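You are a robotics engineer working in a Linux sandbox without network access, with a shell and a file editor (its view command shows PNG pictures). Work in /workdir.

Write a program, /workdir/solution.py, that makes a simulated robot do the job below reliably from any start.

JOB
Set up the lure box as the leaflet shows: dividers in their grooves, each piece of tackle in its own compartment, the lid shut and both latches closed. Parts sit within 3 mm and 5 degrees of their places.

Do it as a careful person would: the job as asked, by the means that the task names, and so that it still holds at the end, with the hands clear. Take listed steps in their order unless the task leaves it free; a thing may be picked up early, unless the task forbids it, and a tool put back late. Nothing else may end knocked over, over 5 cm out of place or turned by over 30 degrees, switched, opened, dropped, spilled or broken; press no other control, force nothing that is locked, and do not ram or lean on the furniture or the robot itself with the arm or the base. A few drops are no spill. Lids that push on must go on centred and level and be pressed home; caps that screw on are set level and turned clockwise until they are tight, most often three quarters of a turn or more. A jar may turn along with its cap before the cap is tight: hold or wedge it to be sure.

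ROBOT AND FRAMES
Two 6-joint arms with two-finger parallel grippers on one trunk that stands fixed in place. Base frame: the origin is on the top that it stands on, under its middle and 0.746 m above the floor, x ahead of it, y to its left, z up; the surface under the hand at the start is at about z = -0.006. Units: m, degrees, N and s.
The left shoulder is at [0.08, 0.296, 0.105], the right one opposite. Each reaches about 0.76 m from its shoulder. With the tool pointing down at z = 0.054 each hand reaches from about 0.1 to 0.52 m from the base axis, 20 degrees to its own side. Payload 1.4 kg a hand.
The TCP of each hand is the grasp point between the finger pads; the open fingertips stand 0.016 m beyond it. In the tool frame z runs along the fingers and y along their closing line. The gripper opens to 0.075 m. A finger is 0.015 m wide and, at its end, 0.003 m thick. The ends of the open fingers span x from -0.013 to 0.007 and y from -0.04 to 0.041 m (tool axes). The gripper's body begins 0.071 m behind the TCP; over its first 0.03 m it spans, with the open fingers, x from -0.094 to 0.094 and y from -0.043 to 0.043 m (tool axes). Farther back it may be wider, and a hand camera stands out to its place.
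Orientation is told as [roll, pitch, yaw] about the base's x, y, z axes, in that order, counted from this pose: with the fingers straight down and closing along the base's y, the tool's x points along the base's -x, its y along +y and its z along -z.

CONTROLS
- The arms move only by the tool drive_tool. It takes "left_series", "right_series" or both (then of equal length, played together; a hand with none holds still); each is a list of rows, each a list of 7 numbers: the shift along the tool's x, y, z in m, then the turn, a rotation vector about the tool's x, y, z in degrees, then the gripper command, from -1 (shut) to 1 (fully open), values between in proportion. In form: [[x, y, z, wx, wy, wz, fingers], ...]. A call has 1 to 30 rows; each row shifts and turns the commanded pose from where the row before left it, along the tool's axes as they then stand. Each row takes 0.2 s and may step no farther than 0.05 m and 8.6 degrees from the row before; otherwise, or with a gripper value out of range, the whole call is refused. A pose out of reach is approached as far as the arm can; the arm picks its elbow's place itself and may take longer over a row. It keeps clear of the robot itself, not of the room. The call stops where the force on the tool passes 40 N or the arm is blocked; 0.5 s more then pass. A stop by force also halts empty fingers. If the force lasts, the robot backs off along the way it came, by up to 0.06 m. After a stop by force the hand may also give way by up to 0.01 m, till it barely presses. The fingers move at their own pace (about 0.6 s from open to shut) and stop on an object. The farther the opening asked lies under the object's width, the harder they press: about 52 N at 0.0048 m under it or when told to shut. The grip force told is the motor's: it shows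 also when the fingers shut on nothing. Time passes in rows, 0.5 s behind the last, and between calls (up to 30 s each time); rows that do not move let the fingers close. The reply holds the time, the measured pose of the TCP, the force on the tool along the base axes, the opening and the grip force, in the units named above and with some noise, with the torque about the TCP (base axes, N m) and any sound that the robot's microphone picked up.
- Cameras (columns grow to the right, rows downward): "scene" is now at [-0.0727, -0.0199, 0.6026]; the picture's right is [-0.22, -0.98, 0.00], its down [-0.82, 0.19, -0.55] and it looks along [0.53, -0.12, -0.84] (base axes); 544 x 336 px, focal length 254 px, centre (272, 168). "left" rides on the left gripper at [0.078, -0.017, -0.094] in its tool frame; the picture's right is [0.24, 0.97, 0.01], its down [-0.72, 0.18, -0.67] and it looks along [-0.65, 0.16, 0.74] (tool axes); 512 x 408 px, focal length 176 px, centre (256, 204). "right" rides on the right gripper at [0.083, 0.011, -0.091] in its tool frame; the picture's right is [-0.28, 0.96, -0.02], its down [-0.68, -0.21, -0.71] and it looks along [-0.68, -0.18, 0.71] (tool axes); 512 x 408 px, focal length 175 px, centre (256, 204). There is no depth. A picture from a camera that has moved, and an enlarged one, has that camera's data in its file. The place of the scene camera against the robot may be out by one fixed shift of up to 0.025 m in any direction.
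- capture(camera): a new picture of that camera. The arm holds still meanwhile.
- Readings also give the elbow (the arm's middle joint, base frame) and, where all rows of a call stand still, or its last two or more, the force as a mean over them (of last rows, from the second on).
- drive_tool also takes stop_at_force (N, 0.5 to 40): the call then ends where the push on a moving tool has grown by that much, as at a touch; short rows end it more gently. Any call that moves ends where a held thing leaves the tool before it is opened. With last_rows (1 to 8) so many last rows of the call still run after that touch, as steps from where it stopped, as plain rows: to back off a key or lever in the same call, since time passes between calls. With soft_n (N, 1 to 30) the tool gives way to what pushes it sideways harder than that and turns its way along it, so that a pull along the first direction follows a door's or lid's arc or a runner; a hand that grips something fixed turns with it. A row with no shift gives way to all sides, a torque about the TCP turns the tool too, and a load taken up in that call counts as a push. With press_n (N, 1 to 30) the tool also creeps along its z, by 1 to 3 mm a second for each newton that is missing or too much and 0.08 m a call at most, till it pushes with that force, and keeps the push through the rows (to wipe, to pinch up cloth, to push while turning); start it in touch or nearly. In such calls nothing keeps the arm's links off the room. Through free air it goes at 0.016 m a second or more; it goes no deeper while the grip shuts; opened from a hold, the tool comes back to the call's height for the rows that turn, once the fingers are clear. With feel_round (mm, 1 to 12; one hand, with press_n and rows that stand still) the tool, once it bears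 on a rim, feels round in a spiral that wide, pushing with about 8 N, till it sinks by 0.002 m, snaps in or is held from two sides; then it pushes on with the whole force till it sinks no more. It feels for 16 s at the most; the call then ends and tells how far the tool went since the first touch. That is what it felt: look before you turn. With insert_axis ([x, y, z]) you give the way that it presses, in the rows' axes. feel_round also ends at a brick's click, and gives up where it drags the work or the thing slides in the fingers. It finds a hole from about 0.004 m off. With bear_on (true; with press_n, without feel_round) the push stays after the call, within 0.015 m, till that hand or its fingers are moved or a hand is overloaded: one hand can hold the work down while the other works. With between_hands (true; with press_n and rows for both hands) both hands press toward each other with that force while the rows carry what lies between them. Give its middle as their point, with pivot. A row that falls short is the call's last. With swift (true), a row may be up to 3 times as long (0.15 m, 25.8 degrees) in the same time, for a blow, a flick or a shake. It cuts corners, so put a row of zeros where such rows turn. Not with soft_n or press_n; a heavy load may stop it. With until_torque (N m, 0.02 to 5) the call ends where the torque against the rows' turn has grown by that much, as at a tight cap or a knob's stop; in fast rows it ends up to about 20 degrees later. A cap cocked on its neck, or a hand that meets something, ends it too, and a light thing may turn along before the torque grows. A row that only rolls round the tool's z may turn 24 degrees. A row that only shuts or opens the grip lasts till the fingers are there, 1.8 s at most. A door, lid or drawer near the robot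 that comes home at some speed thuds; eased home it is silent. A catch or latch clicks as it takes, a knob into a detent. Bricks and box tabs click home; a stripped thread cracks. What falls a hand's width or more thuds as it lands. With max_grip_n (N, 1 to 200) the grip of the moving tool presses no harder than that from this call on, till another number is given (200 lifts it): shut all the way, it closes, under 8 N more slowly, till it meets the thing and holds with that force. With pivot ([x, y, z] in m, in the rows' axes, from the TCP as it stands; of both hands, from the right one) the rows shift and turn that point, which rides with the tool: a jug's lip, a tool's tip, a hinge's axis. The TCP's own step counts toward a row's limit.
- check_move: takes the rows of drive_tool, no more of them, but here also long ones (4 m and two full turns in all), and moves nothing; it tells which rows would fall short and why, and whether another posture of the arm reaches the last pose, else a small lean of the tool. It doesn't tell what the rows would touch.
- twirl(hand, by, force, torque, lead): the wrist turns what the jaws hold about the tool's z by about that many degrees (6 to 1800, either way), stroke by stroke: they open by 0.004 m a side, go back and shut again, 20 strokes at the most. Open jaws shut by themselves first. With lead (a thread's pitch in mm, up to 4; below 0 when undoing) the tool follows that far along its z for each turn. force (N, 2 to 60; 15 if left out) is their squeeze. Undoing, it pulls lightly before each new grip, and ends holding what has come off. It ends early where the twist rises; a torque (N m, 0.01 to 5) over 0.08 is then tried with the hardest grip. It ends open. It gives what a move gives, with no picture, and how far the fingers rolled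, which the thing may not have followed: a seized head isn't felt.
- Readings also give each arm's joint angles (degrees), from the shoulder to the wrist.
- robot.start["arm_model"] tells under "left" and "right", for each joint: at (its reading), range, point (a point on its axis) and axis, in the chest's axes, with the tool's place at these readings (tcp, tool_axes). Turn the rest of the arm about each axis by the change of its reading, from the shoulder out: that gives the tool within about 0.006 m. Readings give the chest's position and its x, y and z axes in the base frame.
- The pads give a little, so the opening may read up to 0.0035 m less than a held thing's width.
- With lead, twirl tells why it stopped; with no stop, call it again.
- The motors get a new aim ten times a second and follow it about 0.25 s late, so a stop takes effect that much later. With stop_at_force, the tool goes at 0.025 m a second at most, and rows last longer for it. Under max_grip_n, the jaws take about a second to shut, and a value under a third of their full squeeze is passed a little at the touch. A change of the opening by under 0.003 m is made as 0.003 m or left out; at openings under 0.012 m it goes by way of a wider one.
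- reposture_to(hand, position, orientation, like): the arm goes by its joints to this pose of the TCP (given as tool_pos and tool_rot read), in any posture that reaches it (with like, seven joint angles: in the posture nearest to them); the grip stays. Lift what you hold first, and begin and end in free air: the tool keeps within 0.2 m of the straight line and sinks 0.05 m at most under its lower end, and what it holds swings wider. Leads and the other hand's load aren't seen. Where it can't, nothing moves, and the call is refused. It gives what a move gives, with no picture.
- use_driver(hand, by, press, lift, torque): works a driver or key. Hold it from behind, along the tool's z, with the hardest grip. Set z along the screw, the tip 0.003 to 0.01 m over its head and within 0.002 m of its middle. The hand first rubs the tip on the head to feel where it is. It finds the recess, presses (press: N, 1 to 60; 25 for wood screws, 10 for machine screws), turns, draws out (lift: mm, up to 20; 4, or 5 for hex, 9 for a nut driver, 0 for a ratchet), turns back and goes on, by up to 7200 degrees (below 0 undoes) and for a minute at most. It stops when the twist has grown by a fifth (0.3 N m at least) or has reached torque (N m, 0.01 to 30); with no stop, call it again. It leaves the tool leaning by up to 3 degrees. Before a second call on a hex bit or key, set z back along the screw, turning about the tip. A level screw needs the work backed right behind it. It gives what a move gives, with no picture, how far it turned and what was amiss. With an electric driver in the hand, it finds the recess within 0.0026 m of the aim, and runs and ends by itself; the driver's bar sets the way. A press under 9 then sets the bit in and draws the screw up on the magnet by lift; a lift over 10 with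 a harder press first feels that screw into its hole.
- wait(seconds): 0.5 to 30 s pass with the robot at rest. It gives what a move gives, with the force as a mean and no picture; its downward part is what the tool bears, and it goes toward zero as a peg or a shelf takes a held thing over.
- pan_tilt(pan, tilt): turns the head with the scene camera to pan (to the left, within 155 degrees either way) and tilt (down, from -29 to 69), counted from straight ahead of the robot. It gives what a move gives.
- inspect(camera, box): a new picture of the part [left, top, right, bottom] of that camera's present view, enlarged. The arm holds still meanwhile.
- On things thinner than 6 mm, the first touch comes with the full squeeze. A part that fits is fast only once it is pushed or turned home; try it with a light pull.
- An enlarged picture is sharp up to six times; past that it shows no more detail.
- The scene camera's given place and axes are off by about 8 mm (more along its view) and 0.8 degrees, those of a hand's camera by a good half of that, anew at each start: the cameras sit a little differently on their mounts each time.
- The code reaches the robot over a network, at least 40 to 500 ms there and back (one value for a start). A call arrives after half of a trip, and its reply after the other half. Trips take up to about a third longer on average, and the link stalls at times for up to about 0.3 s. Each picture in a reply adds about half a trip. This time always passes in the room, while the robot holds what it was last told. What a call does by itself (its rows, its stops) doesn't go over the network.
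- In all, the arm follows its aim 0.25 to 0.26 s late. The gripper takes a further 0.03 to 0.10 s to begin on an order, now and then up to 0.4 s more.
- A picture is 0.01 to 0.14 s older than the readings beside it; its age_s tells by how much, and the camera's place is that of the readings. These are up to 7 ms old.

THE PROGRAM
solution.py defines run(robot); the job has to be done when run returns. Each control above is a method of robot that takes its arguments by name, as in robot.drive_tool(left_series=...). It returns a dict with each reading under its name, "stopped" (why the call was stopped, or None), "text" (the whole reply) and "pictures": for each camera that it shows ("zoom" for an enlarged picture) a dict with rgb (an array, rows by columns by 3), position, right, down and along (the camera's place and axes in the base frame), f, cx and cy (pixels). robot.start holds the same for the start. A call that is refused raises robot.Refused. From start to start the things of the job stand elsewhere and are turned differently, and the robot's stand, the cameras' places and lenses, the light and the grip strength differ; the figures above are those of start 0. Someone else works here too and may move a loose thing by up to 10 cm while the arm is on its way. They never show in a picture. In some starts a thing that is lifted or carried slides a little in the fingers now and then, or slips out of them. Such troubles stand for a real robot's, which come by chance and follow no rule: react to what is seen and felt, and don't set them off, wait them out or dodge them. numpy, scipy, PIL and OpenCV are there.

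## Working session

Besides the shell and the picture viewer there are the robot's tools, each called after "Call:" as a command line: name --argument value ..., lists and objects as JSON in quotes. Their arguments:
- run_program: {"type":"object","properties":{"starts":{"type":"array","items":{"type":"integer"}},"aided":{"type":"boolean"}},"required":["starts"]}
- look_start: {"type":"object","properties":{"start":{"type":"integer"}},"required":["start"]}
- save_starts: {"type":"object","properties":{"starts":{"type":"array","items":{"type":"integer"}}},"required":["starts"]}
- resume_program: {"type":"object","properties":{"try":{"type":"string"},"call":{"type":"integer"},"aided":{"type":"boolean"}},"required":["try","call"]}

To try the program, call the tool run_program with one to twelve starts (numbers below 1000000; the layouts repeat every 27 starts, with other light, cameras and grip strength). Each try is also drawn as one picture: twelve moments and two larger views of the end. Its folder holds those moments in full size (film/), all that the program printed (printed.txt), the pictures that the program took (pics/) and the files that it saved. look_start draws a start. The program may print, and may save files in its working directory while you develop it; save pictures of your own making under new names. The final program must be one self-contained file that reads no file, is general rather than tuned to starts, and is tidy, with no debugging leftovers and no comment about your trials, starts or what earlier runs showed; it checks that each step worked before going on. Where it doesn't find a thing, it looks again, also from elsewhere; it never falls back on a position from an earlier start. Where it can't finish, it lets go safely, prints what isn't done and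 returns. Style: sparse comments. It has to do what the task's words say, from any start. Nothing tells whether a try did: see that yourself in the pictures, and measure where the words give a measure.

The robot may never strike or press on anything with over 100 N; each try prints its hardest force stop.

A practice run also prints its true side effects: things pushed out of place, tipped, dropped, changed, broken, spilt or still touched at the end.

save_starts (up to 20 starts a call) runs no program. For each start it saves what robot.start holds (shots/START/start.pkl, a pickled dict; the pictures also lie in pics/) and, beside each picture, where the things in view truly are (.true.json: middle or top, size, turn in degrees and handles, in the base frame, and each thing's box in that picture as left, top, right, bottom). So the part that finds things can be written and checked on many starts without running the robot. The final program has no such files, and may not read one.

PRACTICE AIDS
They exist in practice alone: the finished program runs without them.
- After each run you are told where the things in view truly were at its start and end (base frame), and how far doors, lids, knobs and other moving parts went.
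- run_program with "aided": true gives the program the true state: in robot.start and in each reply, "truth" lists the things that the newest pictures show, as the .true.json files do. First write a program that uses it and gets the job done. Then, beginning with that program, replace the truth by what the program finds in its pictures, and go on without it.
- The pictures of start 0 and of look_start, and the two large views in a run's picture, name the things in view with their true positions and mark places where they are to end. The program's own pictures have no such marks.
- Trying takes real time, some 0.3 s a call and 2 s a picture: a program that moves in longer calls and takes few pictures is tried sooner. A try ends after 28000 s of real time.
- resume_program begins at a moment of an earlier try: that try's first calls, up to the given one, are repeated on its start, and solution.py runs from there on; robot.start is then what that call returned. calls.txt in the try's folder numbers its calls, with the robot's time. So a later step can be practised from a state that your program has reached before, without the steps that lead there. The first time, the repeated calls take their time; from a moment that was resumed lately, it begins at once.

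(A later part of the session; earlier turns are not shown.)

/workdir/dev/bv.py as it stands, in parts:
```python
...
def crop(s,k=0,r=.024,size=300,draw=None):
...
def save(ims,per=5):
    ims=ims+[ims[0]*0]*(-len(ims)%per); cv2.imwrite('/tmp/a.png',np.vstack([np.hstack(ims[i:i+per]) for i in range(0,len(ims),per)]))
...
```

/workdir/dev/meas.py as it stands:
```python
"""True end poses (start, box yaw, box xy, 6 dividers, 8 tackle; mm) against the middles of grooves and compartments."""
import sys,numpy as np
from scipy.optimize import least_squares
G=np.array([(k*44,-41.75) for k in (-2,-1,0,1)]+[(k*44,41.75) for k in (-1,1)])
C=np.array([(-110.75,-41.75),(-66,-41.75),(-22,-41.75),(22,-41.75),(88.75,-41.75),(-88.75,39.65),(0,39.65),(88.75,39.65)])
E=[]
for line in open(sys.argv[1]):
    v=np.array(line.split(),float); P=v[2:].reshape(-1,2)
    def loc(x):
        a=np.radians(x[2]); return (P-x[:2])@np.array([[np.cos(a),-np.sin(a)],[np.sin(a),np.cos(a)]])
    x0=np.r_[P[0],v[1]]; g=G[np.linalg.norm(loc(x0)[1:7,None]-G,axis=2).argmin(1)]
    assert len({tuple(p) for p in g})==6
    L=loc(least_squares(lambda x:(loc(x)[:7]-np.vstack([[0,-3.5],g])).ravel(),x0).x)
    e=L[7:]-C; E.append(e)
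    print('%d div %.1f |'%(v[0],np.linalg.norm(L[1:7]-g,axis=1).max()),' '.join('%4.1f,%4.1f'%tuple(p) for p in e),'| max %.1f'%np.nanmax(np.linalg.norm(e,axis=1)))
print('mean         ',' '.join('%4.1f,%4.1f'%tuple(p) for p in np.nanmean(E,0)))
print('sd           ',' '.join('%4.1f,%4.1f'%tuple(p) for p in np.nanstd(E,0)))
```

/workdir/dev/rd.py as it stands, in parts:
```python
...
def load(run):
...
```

Call:
run_program --starts '[562,563,564,565,566,567,568,569,570,571]'

```text
start 562: the program ran to its end; ended at 1472 s after 893 calls; force stops 0; side effects: none; picture: runs/073_start562/film.png
truly, at the start (base frame, m): lure box middle [0.263, -0.281, 0.019], turned -178.0 degrees; divider middle [0.151, -0.514, 0.022], turned -95.0 degrees; divider middle [0.148, -0.548, 0.022], turned -95.0 degrees; divider middle [0.146, -0.582, 0.022], turned -95.0 degrees; divider middle [0.143, -0.616, 0.022], turned -95.0 degrees; divider middle [0.14, -0.65, 0.022], turned -95.0 degrees; divider middle [0.137, -0.684, 0.022], turned -95.0 degrees; round bobber middle [0.419, -0.395, 0.013], turned 93.0 degrees; split shot tub middle [0.459, -0.322, 0.01], turned -150.0 degrees; round bobber middle [0.359, -0.674, 0.013], turned -2.0 degrees; swivel tub middle [0.4, -0.456, 0.01], turned -127.0 degrees; leader spool middle [0.415, 0.024, 0.005], turned -170.0 degrees; small crankbait middle [0.308, -0.007, 0.005], turned -41.0 degrees; small crankbait middle [0.436, -0.133, 0.005], turned 79.0 degrees; small crankbait middle [0.225, -0.094, 0.005], turned -36.0 degrees; lead weight middle [0.369, 0.275, 0.008], turned -41.0 degrees
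truly, at the end (base frame, m): lure box middle [0.272, -0.281, 0.019], turned -178.0 degrees; divider middle [0.23, -0.328, 0.02], turned -178.0 degrees; divider middle [0.318, -0.325, 0.02], turned 3.0 degrees; divider middle [0.358, -0.239, 0.02], turned 2.0 degrees; divider middle [0.314, -0.241, 0.02], turned -178.0 degrees; divider middle [0.27, -0.242, 0.02], turned 2.0 degrees; divider middle [0.226, -0.244, 0.02], turned -178.0 degrees; round bobber middle [0.381, -0.238, 0.017], turned 37.0 degrees; split shot tub middle [0.336, -0.24, 0.014], turned -147.0 degrees; round bobber middle [0.292, -0.241, 0.017], turned 1.0 degrees; swivel tub middle [0.247, -0.244, 0.014], turned -139.0 degrees; leader spool middle [0.181, -0.244, 0.009], turned -122.0 degrees; small crankbait middle [0.362, -0.32, 0.009], turned -177.0 degrees; small crankbait middle [0.275, -0.324, 0.009], turned -178.0 degrees; small crankbait middle [0.185, -0.328, 0.009], turned -178.0 degrees; brass rattle middle [0.323, 0.32, 0.008], turned -66.0 degrees
truly, parts that move: left lure box latch turns from 0 (shut) to 70 (open) degrees: 70 at the start, 0 to 70 on the way, -0 at the end; lure box lid turns from 0 (shut) to 130 (open) degrees: 130 at the start, 94.6 to 130 on the way, 94.6 at the end; right lure box latch turns from 0 (shut) to 70 (open) degrees: 70 at the start, -0 to 70 on the way, -0 at the end

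start 563: the program ran to its end; ended at 1200 s after 750 calls; force stops 0; side effects: none; picture: runs/073_start563/film.png
truly, at the start (base frame, m): lure box middle [0.368, -0.226, 0.018], turned -53.0 degrees; divider middle [0.408, -0.439, 0.021], turned -49.0 degrees; divider middle [0.43, -0.465, 0.021], turned -49.0 degrees; divider middle [0.452, -0.491, 0.021], turned -49.0 degrees; divider middle [0.474, -0.516, 0.021], turned -49.0 degrees; divider middle [0.497, -0.542, 0.021], turned -49.0 degrees; divider middle [0.519, -0.568, 0.021], turned -49.0 degrees; round bobber middle [0.536, -0.616, 0.012], turned 16.0 degrees; split shot tub middle [0.526, -0.396, 0.009], turned -146.0 degrees; round bobber middle [0.63, -0.493, 0.012], turned 139.0 degrees; swivel tub middle [0.584, -0.36, 0.009], turned 9.0 degrees; leader spool middle [0.208, -0.322, 0.004], turned -61.0 degrees; small crankbait middle [0.185, -0.125, 0.004], turned 159.0 degrees; small crankbait middle [0.222, -0.404, 0.004], turned -137.0 degrees; small crankbait middle [0.234, 0.023, 0.004], turned 130.0 degrees; right lure box latch middle [0.332, -0.348, 0.024], turned to 70.0 degrees (shut 0.0, open 70.0)
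truly, at the end (base frame, m): lure box middle [0.369, -0.226, 0.018], turned -53.0 degrees; divider middle [0.312, -0.213, 0.019], turned -53.0 degrees; divider middle [0.285, -0.179, 0.019], turned -53.0 degrees; divider middle [0.338, -0.248, 0.019], turned 127.0 degrees; divider middle [0.365, -0.284, 0.019], turned 127.0 degrees; divider middle [0.379, -0.163, 0.019], turned -53.0 degrees; divider middle [0.432, -0.234, 0.019], turned -53.0 degrees; round bobber middle [0.272, -0.161, 0.016], turned -22.0 degrees; split shot tub middle [0.299, -0.196, 0.013], turned 161.0 degrees; round bobber middle [0.326, -0.231, 0.016], turned 114.0 degrees; swivel tub middle [0.352, -0.267, 0.013], turned -59.0 degrees; leader spool middle [0.392, -0.32, 0.008], turned -68.0 degrees; small crankbait middle [0.349, -0.128, 0.008], turned -53.0 degrees; small crankbait middle [0.403, -0.2, 0.008], turned -53.0 degrees; small crankbait middle [0.457, -0.271, 0.008], turned -54.0 degrees
truly, parts that move: right lure box latch turns from 0 (shut) to 70 (open) degrees: 70 at the start, 0 to 70 on the way, -0 at the end; left lure box latch turns from 0 (shut) to 70 (open) degrees: 70 at the start, -0 to 70 on the way, -0 at the end; lure box lid turns from 0 (shut) to 130 (open) degrees: 130 at the start, 90.6 to 130 on the way, 90.6 at the end

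start 564: the program ran to its end; ended at 1724 s after 941 calls; force stops 0; side effects: none; picture: runs/073_start564/film.png
truly, at the start (base frame, m): lure box middle [0.26, -0.105, 0.02], turned -34.0 degrees; divider middle [0.186, -0.335, 0.023], turned -36.0 degrees; divider middle [0.214, -0.354, 0.023], turned -36.0 degrees; divider middle [0.232, -0.384, 0.023], turned -35.0 degrees; divider middle [0.269, -0.394, 0.023], turned -36.0 degrees; divider middle [0.29, -0.421, 0.023], turned -37.0 degrees; divider middle [0.324, -0.434, 0.023], turned -36.0 degrees; round bobber middle [0.5, -0.366, 0.014], turned 22.0 degrees; split shot tub middle [0.029, -0.131, 0.011], turned 86.0 degrees; round bobber middle [0.464, -0.137, 0.014], turned 154.0 degrees; swivel tub middle [0.398, -0.327, 0.011], turned 63.0 degrees; leader spool middle [0.504, -0.25, 0.006], turned -100.0 degrees; small crankbait middle [0.191, 0.209, 0.006], turned 114.0 degrees; small crankbait middle [0.166, 0.109, 0.006], turned 63.0 degrees; small crankbait middle [0.155, -0.216, 0.006], turned -26.0 degrees; right lure box latch middle [0.265, -0.232, 0.026], turned to 70.0 degrees (shut 0.0, open 70.0)
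truly, at the end (base frame, m): lure box middle [0.283, -0.102, 0.02], turned -20.0 degrees; divider middle [0.34, -0.075, 0.021], turned -20.0 degrees; divider middle [0.311, -0.154, 0.021], turned -20.0 degrees; divider middle [0.257, -0.045, 0.021], turned 160.0 degrees; divider middle [0.27, -0.139, 0.021], turned 160.0 degrees; divider middle [0.228, -0.123, 0.021], turned 160.0 degrees; divider middle [0.187, -0.108, 0.021], turned 160.0 degrees; round bobber middle [0.166, -0.102, 0.018], turned -178.0 degrees; split shot tub middle [0.208, -0.117, 0.015], turned -84.0 degrees; round bobber middle [0.251, -0.131, 0.018], turned 104.0 degrees; swivel tub middle [0.291, -0.147, 0.015], turned 43.0 degrees; leader spool middle [0.354, -0.169, 0.01], turned 78.0 degrees; small crankbait middle [0.213, -0.032, 0.01], turned -20.0 degrees; small crankbait middle [0.298, -0.062, 0.01], turned -21.0 degrees; small crankbait middle [0.382, -0.092, 0.01], turned -20.0 degrees; pine post middle [-0.067, -0.89, 0.014], turned -128.0 degrees
truly, parts that move: right lure box latch turns from 0 (shut) to 70 (open) degrees: 70 at the start, -0 to 70 on the way, -0 at the end; lure box lid turns from 0 (shut) to 130 (open) degrees: 130 at the start, 93.3 to 130 on the way, 93.3 at the end; left lure box latch turns from 0 (shut) to 70 (open) degrees: 70 at the start, -0 to 70 on the way, -0 at the end

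start 565: the program ran to its end; ended at 1613 s after 823 calls; force stops 0; side effects: none; picture: runs/073_start565/film.png
truly, at the start (base frame, m): lure box middle [0.231, -0.065, 0.018], turned -59.0 degrees; divider middle [0.294, -0.243, 0.021], turned -55.0 degrees; divider middle [0.314, -0.271, 0.021], turned -55.0 degrees; divider middle [0.333, -0.299, 0.021], turned -55.0 degrees; divider middle [0.352, -0.327, 0.021], turned -55.0 degrees; divider middle [0.372, -0.355, 0.021], turned -55.0 degrees; divider middle [0.391, -0.383, 0.021], turned -55.0 degrees; round bobber middle [0.417, -0.213, 0.013], turned 137.0 degrees; split shot tub middle [0.141, -0.229, 0.01], turned 97.0 degrees; round bobber middle [0.325, -0.522, 0.013], turned -18.0 degrees; swivel tub middle [0.076, -0.152, 0.01], turned -110.0 degrees; leader spool middle [0.509, -0.406, 0.005], turned 12.0 degrees; small crankbait middle [0.292, 0.168, 0.005], turned 89.0 degrees; small crankbait middle [0.225, 0.277, 0.005], turned 66.0 degrees; small crankbait middle [0.144, 0.144, 0.005], turned 16.0 degrees; divider block middle [0.342, -0.312, 0.005], turned -55.0 degrees
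truly, at the end (base frame, m): lure box middle [0.229, -0.067, 0.018], turned -59.0 degrees; divider middle [0.151, -0.011, 0.019], turned -59.0 degrees; divider middle [0.197, -0.086, 0.019], turned -59.0 degrees; divider middle [0.291, -0.081, 0.019], turned -59.0 degrees; divider middle [0.219, -0.124, 0.019], turned -59.0 degrees; divider middle [0.246, -0.006, 0.019], turned -59.0 degrees; divider middle [0.174, -0.049, 0.019], turned -59.0 degrees; round bobber middle [0.139, 0.009, 0.017], turned -102.0 degrees; split shot tub middle [0.161, -0.03, 0.014], turned -141.0 degrees; round bobber middle [0.185, -0.067, 0.017], turned 106.0 degrees; swivel tub middle [0.207, -0.105, 0.014], turned -18.0 degrees; leader spool middle [0.244, -0.162, 0.009], turned -47.0 degrees; small crankbait middle [0.22, 0.033, 0.009], turned -58.0 degrees; small crankbait middle [0.266, -0.045, 0.009], turned -59.0 degrees; small crankbait middle [0.311, -0.119, 0.009], turned -59.0 degrees; pine post middle [-0.07, -0.77, 0.013], turned -158.0 degrees
truly, parts that move: lure box lid turns from 0 (shut) to 130 (open) degrees: 130 at the start, 9.4 to 130 on the way, 9.4 at the end; right lure box latch turns from 0 (shut) to 70 (open) degrees: 70 at the start, -0 to 70 on the way, -0 at the end; left lure box latch turns from 0 (shut) to 70 (open) degrees: 70 at the start, -0 to 70 on the way, -0 at the end

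start 566: the program ran to its end; ended at 1327 s after 724 calls; force stops 0; side effects: none; picture: runs/073_start566/film.png
truly, at the start (base frame, m): lure box middle [0.343, -0.163, 0.02], turned -60.0 degrees; divider middle [0.424, -0.383, 0.023], turned -67.0 degrees; divider middle [0.437, -0.414, 0.023], turned -67.0 degrees; divider middle [0.451, -0.446, 0.023], turned -67.0 degrees; divider middle [0.464, -0.477, 0.023], turned -67.0 degrees; divider middle [0.478, -0.508, 0.023], turned -67.0 degrees; divider middle [0.491, -0.539, 0.023], turned -67.0 degrees; round bobber middle [0.133, -0.371, 0.015], turned -126.0 degrees; split shot tub middle [0.52, -0.324, 0.012], turned -77.0 degrees; round bobber middle [0.629, -0.436, 0.015], turned 57.0 degrees; swivel tub middle [0.55, -0.401, 0.012], turned -74.0 degrees; leader spool middle [0.626, -0.526, 0.007], turned 5.0 degrees; small crankbait middle [0.148, 0.004, 0.007], turned -73.0 degrees; small crankbait middle [0.243, -0.306, 0.007], turned -139.0 degrees; small crankbait middle [0.277, 0.099, 0.007], turned 117.0 degrees; right lure box latch middle [0.292, -0.279, 0.026], turned to 70.0 degrees (shut 0.0, open 70.0)
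truly, at the end (base frame, m): lure box middle [0.344, -0.162, 0.02], turned -60.0 degrees; divider middle [0.266, -0.106, 0.021], turned -60.0 degrees; divider middle [0.31, -0.182, 0.021], turned -60.0 degrees; divider middle [0.288, -0.144, 0.021], turned -60.0 degrees; divider middle [0.36, -0.102, 0.021], turned -60.0 degrees; divider middle [0.333, -0.22, 0.021], turned -60.0 degrees; divider middle [0.404, -0.178, 0.021], turned -60.0 degrees; round bobber middle [0.254, -0.086, 0.019], turned -157.0 degrees; split shot tub middle [0.277, -0.125, 0.016], turned -137.0 degrees; round bobber middle [0.299, -0.165, 0.019], turned 177.0 degrees; swivel tub middle [0.322, -0.201, 0.016], turned -133.0 degrees; leader spool middle [0.356, -0.259, 0.011], turned 64.0 degrees; small crankbait middle [0.336, -0.065, 0.011], turned -60.0 degrees; small crankbait middle [0.382, -0.14, 0.011], turned -60.0 degrees; small crankbait middle [0.424, -0.218, 0.011], turned -61.0 degrees
truly, parts that move: right lure box latch turns from 0 (shut) to 70 (open) degrees: 70 at the start, -0 to 70 on the way, -0 at the end; lure box lid turns from 0 (shut) to 130 (open) degrees: 130 at the start, 88 to 130 on the way, 88 at the end; left lure box latch turns from 0 (shut) to 70 (open) degrees: 70 at the start, -0 to 70 on the way, -0 at the end

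start 567: the program ran to its end; ended at 1337 s after 843 calls; force stops 0; side effects: none; picture: runs/073_start567/film.png
truly, at the start (base frame, m): lure box middle [0.358, -0.045, 0.013], turned 4.0 degrees; divider middle [0.463, -0.333, 0.016], turned -30.0 degrees; divider middle [0.492, -0.35, 0.016], turned -30.0 degrees; divider middle [0.522, -0.367, 0.016], turned -30.0 degrees; divider middle [0.551, -0.384, 0.016], turned -30.0 degrees; divider middle [0.581, -0.401, 0.016], turned -30.0 degrees; divider middle [0.621, -0.397, 0.016], turned -29.0 degrees; round bobber middle [0.33, -0.441, 0.008], turned -35.0 degrees; split shot tub middle [0.531, -0.217, 0.005], turned -176.0 degrees; round bobber middle [0.707, -0.245, 0.008], turned 85.0 degrees; swivel tub middle [0.627, -0.259, 0.005], turned 138.0 degrees; leader spool middle [0.226, -0.245, 0.0], turned -155.0 degrees; small crankbait middle [0.168, 0.064, 0.0], turned -3.0 degrees; small crankbait middle [0.096, 0.1, 0.0], turned -145.0 degrees; small crankbait middle [0.101, -0.046, 0.0], turned 1.0 degrees; lure box lid middle [0.348, 0.102, 0.102], turned to 130.0 degrees (shut 0.0, open 130.0)
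truly, at the end (base frame, m): lure box middle [0.357, -0.044, 0.013], turned 4.0 degrees; divider middle [0.272, -0.088, 0.014], turned 4.0 degrees; divider middle [0.316, -0.085, 0.014], turned -176.0 degrees; divider middle [0.36, -0.082, 0.014], turned -176.0 degrees; divider middle [0.404, -0.079, 0.014], turned 4.0 degrees; divider middle [0.31, -0.002, 0.014], turned 4.0 degrees; divider middle [0.398, 0.005, 0.014], turned 4.0 degrees; round bobber middle [0.249, -0.089, 0.012], turned -31.0 degrees; split shot tub middle [0.295, -0.087, 0.009], turned -172.0 degrees; swivel tub middle [0.381, -0.081, 0.009], turned 142.0 degrees; leader spool middle [0.448, -0.076, 0.004], turned 119.0 degrees; small crankbait middle [0.267, -0.006, 0.004], turned 4.0 degrees; small crankbait middle [0.354, -0.002, 0.004], turned 3.0 degrees; small crankbait middle [0.443, 0.005, 0.004], turned 3.0 degrees
truly, parts that move: lure box lid turns from 0 (shut) to 130 (open) degrees: 130 at the start, 99 to 130 on the way, 99 at the end; left lure box latch turns from 0 (shut) to 70 (open) degrees: 70 at the start, 0 to 70 on the way, -0 at the end; right lure box latch turns from 0 (shut) to 70 (open) degrees: 70 at the start, -0 to 70 on the way, -0 at the end

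start 568: the program ran to its end; ended at 813 s after 446 calls; force stops 0; side effects: none; picture: runs/073_start568/film.png
truly, at the start (base frame, m): lure box middle [0.31, -0.555, 0.015], turned -171.0 degrees; divider middle [0.153, -0.711, 0.018], turned -74.0 degrees; divider middle [0.163, -0.744, 0.018], turned -74.0 degrees; divider middle [0.173, -0.776, 0.018], turned -74.0 degrees; divider middle [0.182, -0.809, 0.018], turned -74.0 degrees; divider middle [0.192, -0.842, 0.018], turned -74.0 degrees; divider middle [0.201, -0.874, 0.018], turned -74.0 degrees; split shot tub middle [0.316, -0.265, 0.006], turned -166.0 degrees; swivel tub middle [0.279, -1.003, 0.006], turned -94.0 degrees; leader spool middle [0.494, -0.92, 0.001], turned 117.0 degrees; small crankbait middle [0.484, -0.382, 0.001], turned 179.0 degrees; small crankbait middle [0.519, -0.442, 0.001], turned -169.0 degrees; small crankbait middle [0.576, -0.309, 0.001], turned -82.0 degrees; left lure box latch middle [0.369, -0.443, 0.021], turned to 70.0 degrees (shut 0.0, open 70.0); diving lip middle [0.305, -0.119, 0.018], turned -84.0 degrees; leaflet middle [0.637, 0.285, 0.136], turned -84.0 degrees
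truly, at the end (base frame, m): lure box middle [0.31, -0.558, 0.015], turned -169.0 degrees; divider middle [0.389, -0.503, 0.016], turned -169.0 degrees; divider middle [0.345, -0.512, 0.016], turned -169.0 degrees; divider middle [0.302, -0.52, 0.016], turned -169.0 degrees; divider middle [0.259, -0.528, 0.016], turned 11.0 degrees; divider middle [0.361, -0.593, 0.016], turned 11.0 degrees; split shot tub middle [0.316, -0.265, 0.006], turned -166.0 degrees; small crankbait middle [0.484, -0.382, 0.001], turned 179.0 degrees; small crankbait middle [0.519, -0.442, 0.001], turned -169.0 degrees; small crankbait middle [0.576, -0.309, 0.001], turned -82.0 degrees; lure lower shell middle [0.226, 0.24, 0.017], turned -84.0 degrees; leaflet middle [0.637, 0.285, 0.136], turned -84.0 degrees; lead weight middle [0.311, 0.058, 0.004], turned -84.0 degrees
truly, parts that move: left lure box latch turns from 0 (shut) to 70 (open) degrees: 70 at the start, 70 to 70 on the way, 70 at the end; right lure box latch turns from 0 (shut) to 70 (open) degrees: 70 at the start, 70 to 70 on the way, 70 at the end; lure box lid turns from 0 (shut) to 130 (open) degrees: 130 at the start, 130 to 130 on the way, 130 at the end
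Could not stow the red bobber: the red bobber is out of reach.
Not done: stow the red bobber; stow the split shot tub; stow the yellow bobber; stow the swivel tub; stow the leader spool; stow the orange crankbait; stow the blue crankbait; stow the white crankbait; check the filled box; shut the lid; close the left latch; close the right latch.

start 569: the program ran to its end; ended at 1062 s after 694 calls; force stops 0; side effects: none; picture: runs/073_start569/film.png
truly, at the start (base frame, m): lure box middle [0.319, -0.143, 0.015], turned -44.0 degrees; divider middle [0.421, -0.301, 0.018], turned -38.0 degrees; divider middle [0.448, -0.322, 0.018], turned -38.0 degrees; divider middle [0.475, -0.343, 0.018], turned -38.0 degrees; divider middle [0.501, -0.364, 0.018], turned -38.0 degrees; divider middle [0.528, -0.385, 0.018], turned -38.0 degrees; divider middle [0.554, -0.407, 0.018], turned -38.0 degrees; round bobber middle [0.327, -0.357, 0.01], turned 179.0 degrees; split shot tub middle [0.249, -0.25, 0.007], turned 87.0 degrees; round bobber middle [0.416, -0.532, 0.01], turned 133.0 degrees; swivel tub middle [0.114, -0.057, 0.007], turned -123.0 degrees; leader spool middle [0.53, -0.562, 0.002], turned -38.0 degrees; small crankbait middle [0.324, 0.048, 0.002], turned 139.0 degrees; small crankbait middle [0.14, 0.081, 0.002], turned -143.0 degrees; small crankbait middle [0.202, -0.329, 0.002], turned 24.0 degrees; right lure box latch middle [0.301, -0.268, 0.021], turned to 70.0 degrees (shut 0.0, open 70.0)
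truly, at the end (base frame, m): lure box middle [0.32, -0.141, 0.015], turned -44.0 degrees; divider middle [0.23, -0.107, 0.016], turned -44.0 degrees; divider middle [0.293, -0.169, 0.016], turned -44.0 degrees; divider middle [0.262, -0.138, 0.016], turned -44.0 degrees; divider middle [0.326, -0.199, 0.016], turned -44.0 degrees; divider middle [0.32, -0.077, 0.016], turned -44.0 degrees; divider middle [0.384, -0.139, 0.016], turned -44.0 degrees; round bobber middle [0.214, -0.092, 0.014], turned 135.0 degrees; split shot tub middle [0.246, -0.124, 0.011], turned 73.0 degrees; round bobber middle [0.278, -0.154, 0.014], turned 90.0 degrees; swivel tub middle [0.309, -0.184, 0.011], turned 164.0 degrees; leader spool middle [0.359, -0.229, 0.006], turned 9.0 degrees; small crankbait middle [0.287, -0.049, 0.006], turned -44.0 degrees; small crankbait middle [0.35, -0.11, 0.006], turned -44.0 degrees; small crankbait middle [0.414, -0.172, 0.006], turned -45.0 degrees
truly, parts that move: right lure box latch turns from 0 (shut) to 70 (open) degrees: 70 at the start, -0 to 70 on the way, -0 at the end; lure box lid turns from 0 (shut) to 130 (open) degrees: 130 at the start, 87.6 to 130 on the way, 87.6 at the end; left lure box latch turns from 0 (shut) to 70 (open) degrees: 70 at the start, -0 to 70 on the way, -0 at the end

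start 570: the program ran to its end; ended at 1190 s after 703 calls; force stops 0; side effects: none; picture: runs/073_start570/film.png
truly, at the start (base frame, m): lure box middle [0.283, -0.231, 0.022], turned -51.0 degrees; divider middle [0.448, -0.416, 0.025], turned -81.0 degrees; divider middle [0.453, -0.449, 0.025], turned -81.0 degrees; divider middle [0.458, -0.483, 0.025], turned -81.0 degrees; divider middle [0.464, -0.516, 0.025], turned -81.0 degrees; divider middle [0.469, -0.55, 0.025], turned -81.0 degrees; divider middle [0.474, -0.584, 0.025], turned -81.0 degrees; round bobber middle [0.392, -0.639, 0.016], turned -142.0 degrees; split shot tub middle [0.552, -0.3, 0.013], turned -69.0 degrees; round bobber middle [0.341, -0.504, 0.016], turned 103.0 degrees; swivel tub middle [0.536, -0.37, 0.013], turned -95.0 degrees; leader spool middle [0.205, -0.414, 0.008], turned -63.0 degrees; small crankbait middle [0.207, 0.116, 0.008], turned 14.0 degrees; small crankbait middle [-0.014, -0.222, 0.008], turned 146.0 degrees; small crankbait middle [0.097, -0.08, 0.008], turned -163.0 degrees; right lure box latch middle [0.25, -0.354, 0.028], turned to 70.0 degrees (shut 0.0, open 70.0)
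truly, at the end (base frame, m): lure box middle [0.315, -0.214, 0.022], turned -38.0 degrees; divider middle [0.222, -0.19, 0.023], turned -38.0 degrees; divider middle [0.256, -0.217, 0.023], turned -38.0 degrees; divider middle [0.326, -0.272, 0.023], turned -38.0 degrees; divider middle [0.291, -0.245, 0.023], turned -38.0 degrees; divider middle [0.308, -0.152, 0.023], turned -38.0 degrees; divider middle [0.377, -0.207, 0.023], turned -38.0 degrees; round bobber middle [0.204, -0.175, 0.02], turned -1.0 degrees; split shot tub middle [0.238, -0.205, 0.017], turned 73.0 degrees; round bobber middle [0.273, -0.231, 0.02], turned -115.0 degrees; swivel tub middle [0.308, -0.259, 0.017], turned -134.0 degrees; leader spool middle [0.361, -0.3, 0.012], turned -27.0 degrees; small crankbait middle [0.271, -0.125, 0.012], turned -38.0 degrees; small crankbait middle [0.342, -0.181, 0.012], turned -39.0 degrees; small crankbait middle [0.411, -0.235, 0.012], turned -38.0 degrees
truly, parts that move: right lure box latch turns from 0 (shut) to 70 (open) degrees: 70 at the start, -0 to 70 on the way, -0 at the end; left lure box latch turns from 0 (shut) to 70 (open) degrees: 70 at the start, -0 to 70 on the way, -0 at the end; lure box lid turns from 0 (shut) to 130 (open) degrees: 130 at the start, 96 to 130 on the way, 96 at the end

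start 571: the program ran to its end; ended at 1107 s after 716 calls; force stops 0; side effects: none; picture: runs/073_start571/film.png
truly, at the start (base frame, m): lure box middle [0.394, 0.043, 0.015], turned -27.0 degrees; divider middle [0.358, -0.245, 0.018], turned -54.0 degrees; divider middle [0.378, -0.272, 0.018], turned -54.0 degrees; divider middle [0.398, -0.3, 0.018], turned -54.0 degrees; divider middle [0.418, -0.327, 0.018], turned -54.0 degrees; divider middle [0.438, -0.355, 0.018], turned -54.0 degrees; divider middle [0.457, -0.382, 0.018], turned -54.0 degrees; round bobber middle [0.319, -0.346, 0.009], turned -24.0 degrees; split shot tub middle [0.136, -0.227, 0.006], turned -180.0 degrees; round bobber middle [0.496, -0.254, 0.009], turned -150.0 degrees; swivel tub middle [0.215, -0.042, 0.006], turned 88.0 degrees; leader spool middle [0.257, -0.131, 0.001], turned 5.0 degrees; small crankbait middle [0.137, -0.14, 0.001], turned -5.0 degrees; small crankbait middle [0.085, -0.041, 0.001], turned 26.0 degrees; small crankbait middle [0.159, 0.196, 0.001], turned -54.0 degrees; divider block middle [0.407, -0.313, 0.001], turned -54.0 degrees
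truly, at the end (base frame, m): lure box middle [0.395, 0.044, 0.015], turned -27.0 degrees; divider middle [0.299, 0.051, 0.016], turned -27.0 degrees; divider middle [0.416, -0.01, 0.016], turned -27.0 degrees; divider middle [0.376, 0.104, 0.016], turned -27.0 degrees; divider middle [0.338, 0.03, 0.016], turned -27.0 degrees; divider middle [0.455, 0.064, 0.016], turned -28.0 degrees; divider middle [0.377, 0.01, 0.016], turned -27.0 degrees; round bobber middle [0.278, 0.06, 0.013], turned -50.0 degrees; split shot tub middle [0.317, 0.039, 0.01], turned 167.0 degrees; round bobber middle [0.357, 0.02, 0.013], turned -178.0 degrees; swivel tub middle [0.395, 0.0, 0.01], turned 61.0 degrees; leader spool middle [0.456, -0.03, 0.005], turned 68.0 degrees; small crankbait middle [0.335, 0.123, 0.005], turned -28.0 degrees; small crankbait middle [0.414, 0.082, 0.005], turned -27.0 degrees; small crankbait middle [0.492, 0.043, 0.005], turned -28.0 degrees; lure box lid middle [0.396, 0.046, 0.039], turned to -0.0 degrees (shut 0.0, open 130.0)
truly, parts that move: lure box lid turns from 0 (shut) to 130 (open) degrees: 130 at the start, -0 to 130 on the way, -0 at the end; right lure box latch turns from 0 (shut) to 70 (open) degrees: 70 at the start, -0 to 70 on the way, -0 at the end; left lure box latch turns from 0 (shut) to 70 (open) degrees: 70 at the start, -0 to 70 on the way, -0 at the end
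```

```bash
cd /workdir && cat > dev/ends73.txt <<'EOF'
562 -178 272 -281 230 -328 318 -325 358 -239 314 -241 270 -242 226 -244 381 -238 336 -240 292 -241 247 -244 181 -244 362 -320 275 -324 185 -328
563 -53 369 -226 312 -213 285 -179 338 -248 365 -284 379 -163 432 -234 272 -161 299 -196 326 -231 352 -267 392 -320 349 -128 403 -200 457 -271
564 -20 283 -102 340 -75 311 -154 257 -45 270 -139 228 -123 187 -108 166 -102 208 -117 251 -131 291 -147 354 -169 213 -32 298 -62 382 -92
565 -59 229 -67 151 -11 197 -86 291 -81 219 -124 246 -6 174 -49 139 9 161 -30 185 -67 207 -105 244 -162 220 33 266 -45 311 -119
566 -60 344 -162 266 -106 310 -182 288 -144 360 -102 333 -220 404 -178 254 -86 277 -125 299 -165 322 -201 356 -259 336 -65 382 -140 424 -218
567 4 357 -44 272 -88 316 -85 360 -82 404 -79 310 -2 398 5 249 -89 295 -87 nan nan 381 -81 448 -76 267 -6 354 -2 443 5
569 -44 320 -141 230 -107 293 -169 262 -138 326 -199 320 -77 384 -139 214 -92 246 -124 278 -154 309 -184 359 -229 287 -49 350 -110 414 -172
570 -38 315 -214 222 -190 256 -217 326 -272 291 -245 308 -152 377 -207 204 -175 238 -205 273 -231 308 -259 361 -300 271 -125 342 -181 411 -235
571 -27 395 44 299 51 416 -10 376 104 338 30 455 64 377 10 278 60 317 39 357 20 395 0 456 -30 335 123 414 82 492 43
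EOF
python3 dev/meas.py dev/ends73.txt
python3 - <<'EOF'
from PIL import Image,ImageDraw
import glob
W=Image.new('RGB',(4*400,5*319)); k=0
for d in sorted(glob.glob('/workdir/runs/073_*')):
    fs=sorted(glob.glob(d+'/pics/*.png'),key=lambda f:int(f.split('/')[-1].split('_')[0]))
    hand=[i for i,f in enumerate(fs) if f.endswith(('right.png','left.png'))]
    chk=[i for i in hand if all(f.endswith('zoom.png') for f in fs[i+1:i+14]) and len(fs[i+1:i+14])==13] or [i for i in hand if all(f.endswith('zoom.png') for f in fs[i+1:i+7])]
    for i in (chk[-1],hand[-1]):
        im=Image.open(fs[i]).convert('RGB')
        if i==chk[-1]: im=im.crop((80,0,432,281))
        im=im.resize((400,319),Image.LANCZOS).point(lambda v:255*(v/255)**0.75); ImageDraw.Draw(im).text((3,3),d[-3:],fill=(255,0,255)); W.paste(im,(k%4*400,k//4*319)); k+=1
W.save('/tmp/a.png')
EOF
```

```text
562 div 0.8 | -0.1,-0.1  0.2, 0.1  0.2,-0.7  1.3, 0.4  0.5,-2.4  0.3,-0.3 -1.4, 0.1 -0.1, 0.3 | max 2.4
563 div 0.9 |  0.8,-0.4  0.2, 0.2  0.4, 0.7  0.8,-0.1  0.5,-0.0 -1.3,-0.4 -0.1,-0.5  0.4,-0.0 | max 1.4
564 div 0.7 |  0.9,-1.6  0.7,-1.2  1.9, 0.5  1.0,-0.7  0.9, 0.4 -1.2,-1.1  0.2, 0.1  0.7, 0.9 | max 2.0
565 div 0.6 | -0.7,-0.3 -0.7,-1.5 -0.6, 0.0 -0.7,-0.6  0.4, 1.8 -1.6, 0.1  0.2,-0.6 -2.0,-0.1 | max 2.0
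566 div 0.7 | -0.5,-0.1  0.0,-0.0  1.7,-1.2  0.3, 0.4  0.8, 0.5  0.8,-0.2  0.0, 1.6 -0.2,-1.5 | max 2.1
567 div 0.5 | -0.4, 0.8  0.9,-0.4  nan, nan -0.9,-0.6 -0.5,-0.4  1.5, 1.0 -0.2,-1.3  0.3,-0.6 | max 1.8
569 div 0.9 |  0.3,-0.3  0.8,-1.1  0.7,-0.5 -0.2,-0.6  0.3, 1.7  1.1,-0.1  0.0,-0.3  0.4,-0.5 | max 1.7
570 div 0.6 | -0.7, 0.7 -0.1,-1.8 -0.5,-0.4  0.3,-0.7  0.5, 0.1 -1.1, 0.0  0.5, 0.2 -0.6, 0.7 | max 1.8
571 div 0.6 | -0.2,-1.3 -0.7,-2.0 -0.4,-0.4 -1.5,-0.7 -0.3, 0.8 -0.6,-0.5 -0.4,-0.5 -1.9, 0.8 | max 2.1
mean          -0.1,-0.3  0.1,-0.9  0.4,-0.3  0.0,-0.4  0.4, 0.3 -0.3,-0.2 -0.1,-0.1 -0.3,-0.0
sd             0.6, 0.7  0.6, 0.8  0.9, 0.6  0.9, 0.4  0.4, 1.2  1.1, 0.5  0.5, 0.8  0.9, 0.7
```

View /tmp/a.png

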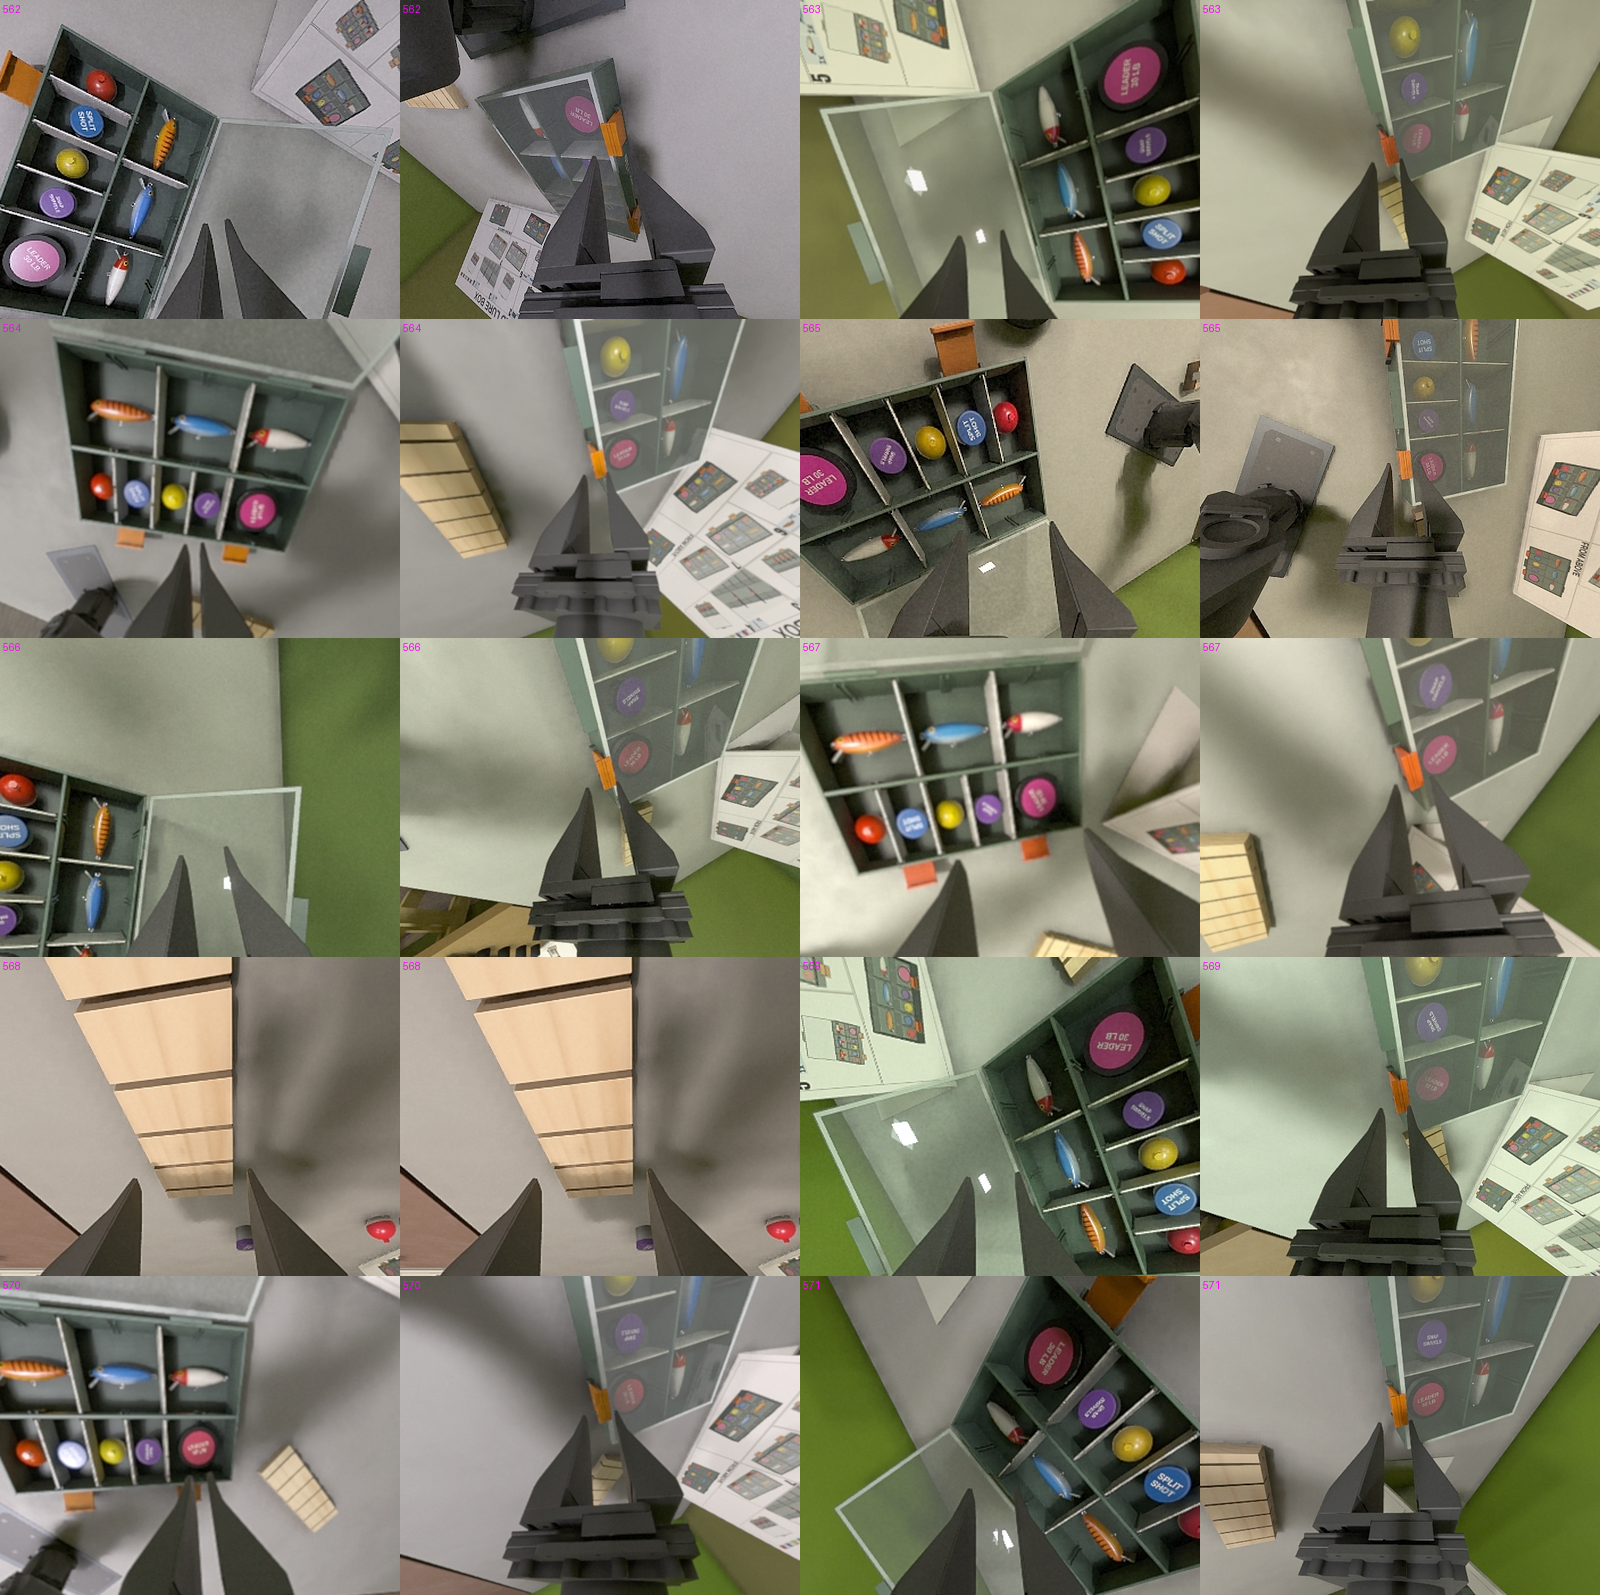

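View /workdir/runs/073_start568/film.png

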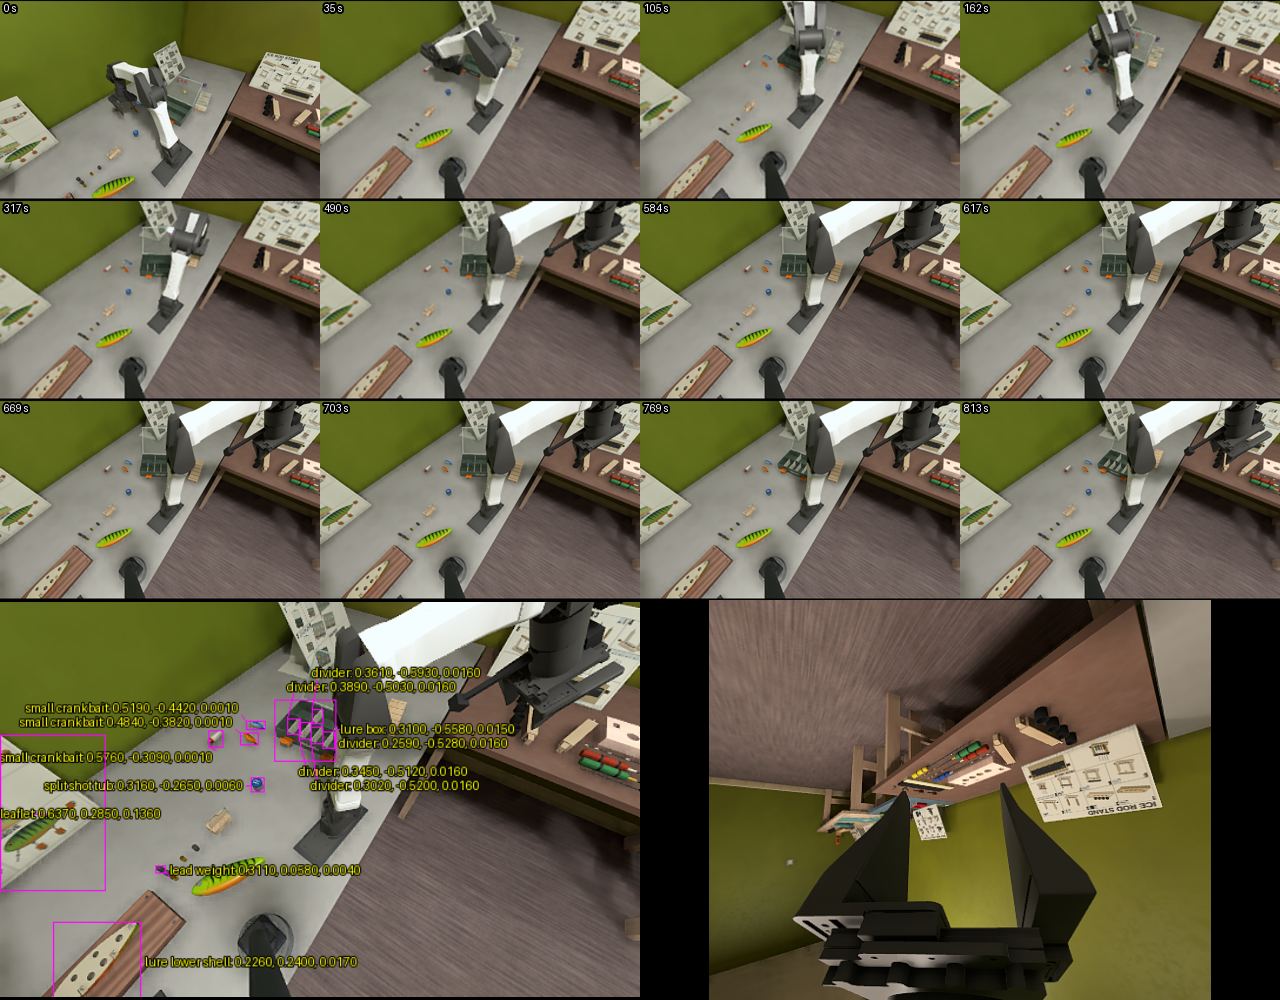

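```bash
cd /workdir && cmp solution.py runs/073_start571/solution.py && echo same-as-run; cat runs/073_start564/pics/$(ls runs/073_start564/pics | grep right.json | tail -1) | head -c 500; echo; cat > dev/peek.py <<'EOF'
"""High looks of the right hand into the box after the calibration: checks (many zooms) or searches for a lost piece."""
import glob,json,sys
for d in sorted(glob.glob('/workdir/runs/%s*'%sys.argv[1])):
    fs=sorted(glob.glob(d+'/pics/*.png'),key=lambda f:int(f.split('/')[-1].split('_')[0])); out=[]
    for i,f in enumerate(fs):
        n=int(f.split('/')[-1].split('_')[0])
        if f.endswith('right.png') and n>130:
            j=json.load(open(f[:-3]+'json')); j=j.get('camera',j) if isinstance(j.get('camera'),dict) else j
            z=j['position'][2]; k=0
            while i+k+1<len(fs) and fs[i+k+1].endswith('zoom.png'): k+=1
            if z>0.205: out.append('%d(z%.2f,%d)'%(n,z,k))
    print(d[-3:],fs[-1].split('/')[-1][:4],' '.join(out))
EOF
python3 dev/peek.py 072_start555; python3 dev/peek.py 072_start558; echo; python3 dev/peek.py 073
```

```text
same-as-run
{"position": [0.2397, -0.2156, 0.1837], "right": [0.4452, 0.8297, 0.3366], "down": [0.6449, -0.558, 0.5223], "along": [0.6212, -0.0155, -0.7835], "f": 174.5, "cx": 256.0, "cy": 204.0, "age_s": 0.048}
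555 1201 236(z0.25,6) 526(z0.25,5) 1120(z0.25,14)
558 691_ 238(z0.28,6) 606(z0.28,14)

562 933_ 399(z0.31,6) 865(z0.31,14) 882(z0.24,0)
563 794_ 290(z0.28,6) 691(z0.28,14)
564 986_ 268(z0.28,6) 543(z0.28,5) 881(z0.27,14) 898(z0.29,0) 907(z0.27,14) 923(z0.29,1)
565 869_ 262(z0.29,6) 760(z0.25,14)
566 772_ 249(z0.30,6) 666(z0.30,14)
567 889_ 279(z0.29,6) 813(z0.29,14) 830(z0.23,0)
568 478_ 327(z0.27,6)
569 735_ 257(z0.29,6) 651(z0.28,14) 667(z0.29,1)
570 749_ 280(z0.30,6) 671(z0.31,14) 687(z0.31,1) 690(z0.24,0)
571 759_ 235(z0.27,6) 652(z0.25,14)
```

```bash
cd /workdir && python3 - <<'EOF'
from PIL import Image,ImageDraw
import glob
d='runs/073_start564'
fs=sorted(glob.glob(d+'/pics/*.png'),key=lambda f:int(f.split('/')[-1].split('_')[0]))
num=lambda f:int(f.split('/')[-1].split('_')[0])
w=[f for f in fs if not f.endswith('zoom.png')]
sel=[f for f in w if num(f)<=543][-6:]+[f for f in w if num(f)>543][:6]
W=Image.new('RGB',(4*400,3*319))
for k,f in enumerate(sel):
    im=Image.open(f).convert('RGB').resize((400,319),Image.LANCZOS).point(lambda v:255*(v/255)**0.75); ImageDraw.Draw(im).text((3,3),f.split('/')[-1],fill=(255,0,255)); W.paste(im,(k%4*400,k//4*319))
W.save('/tmp/a.png')
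EOF
```

```text
(no output)
```

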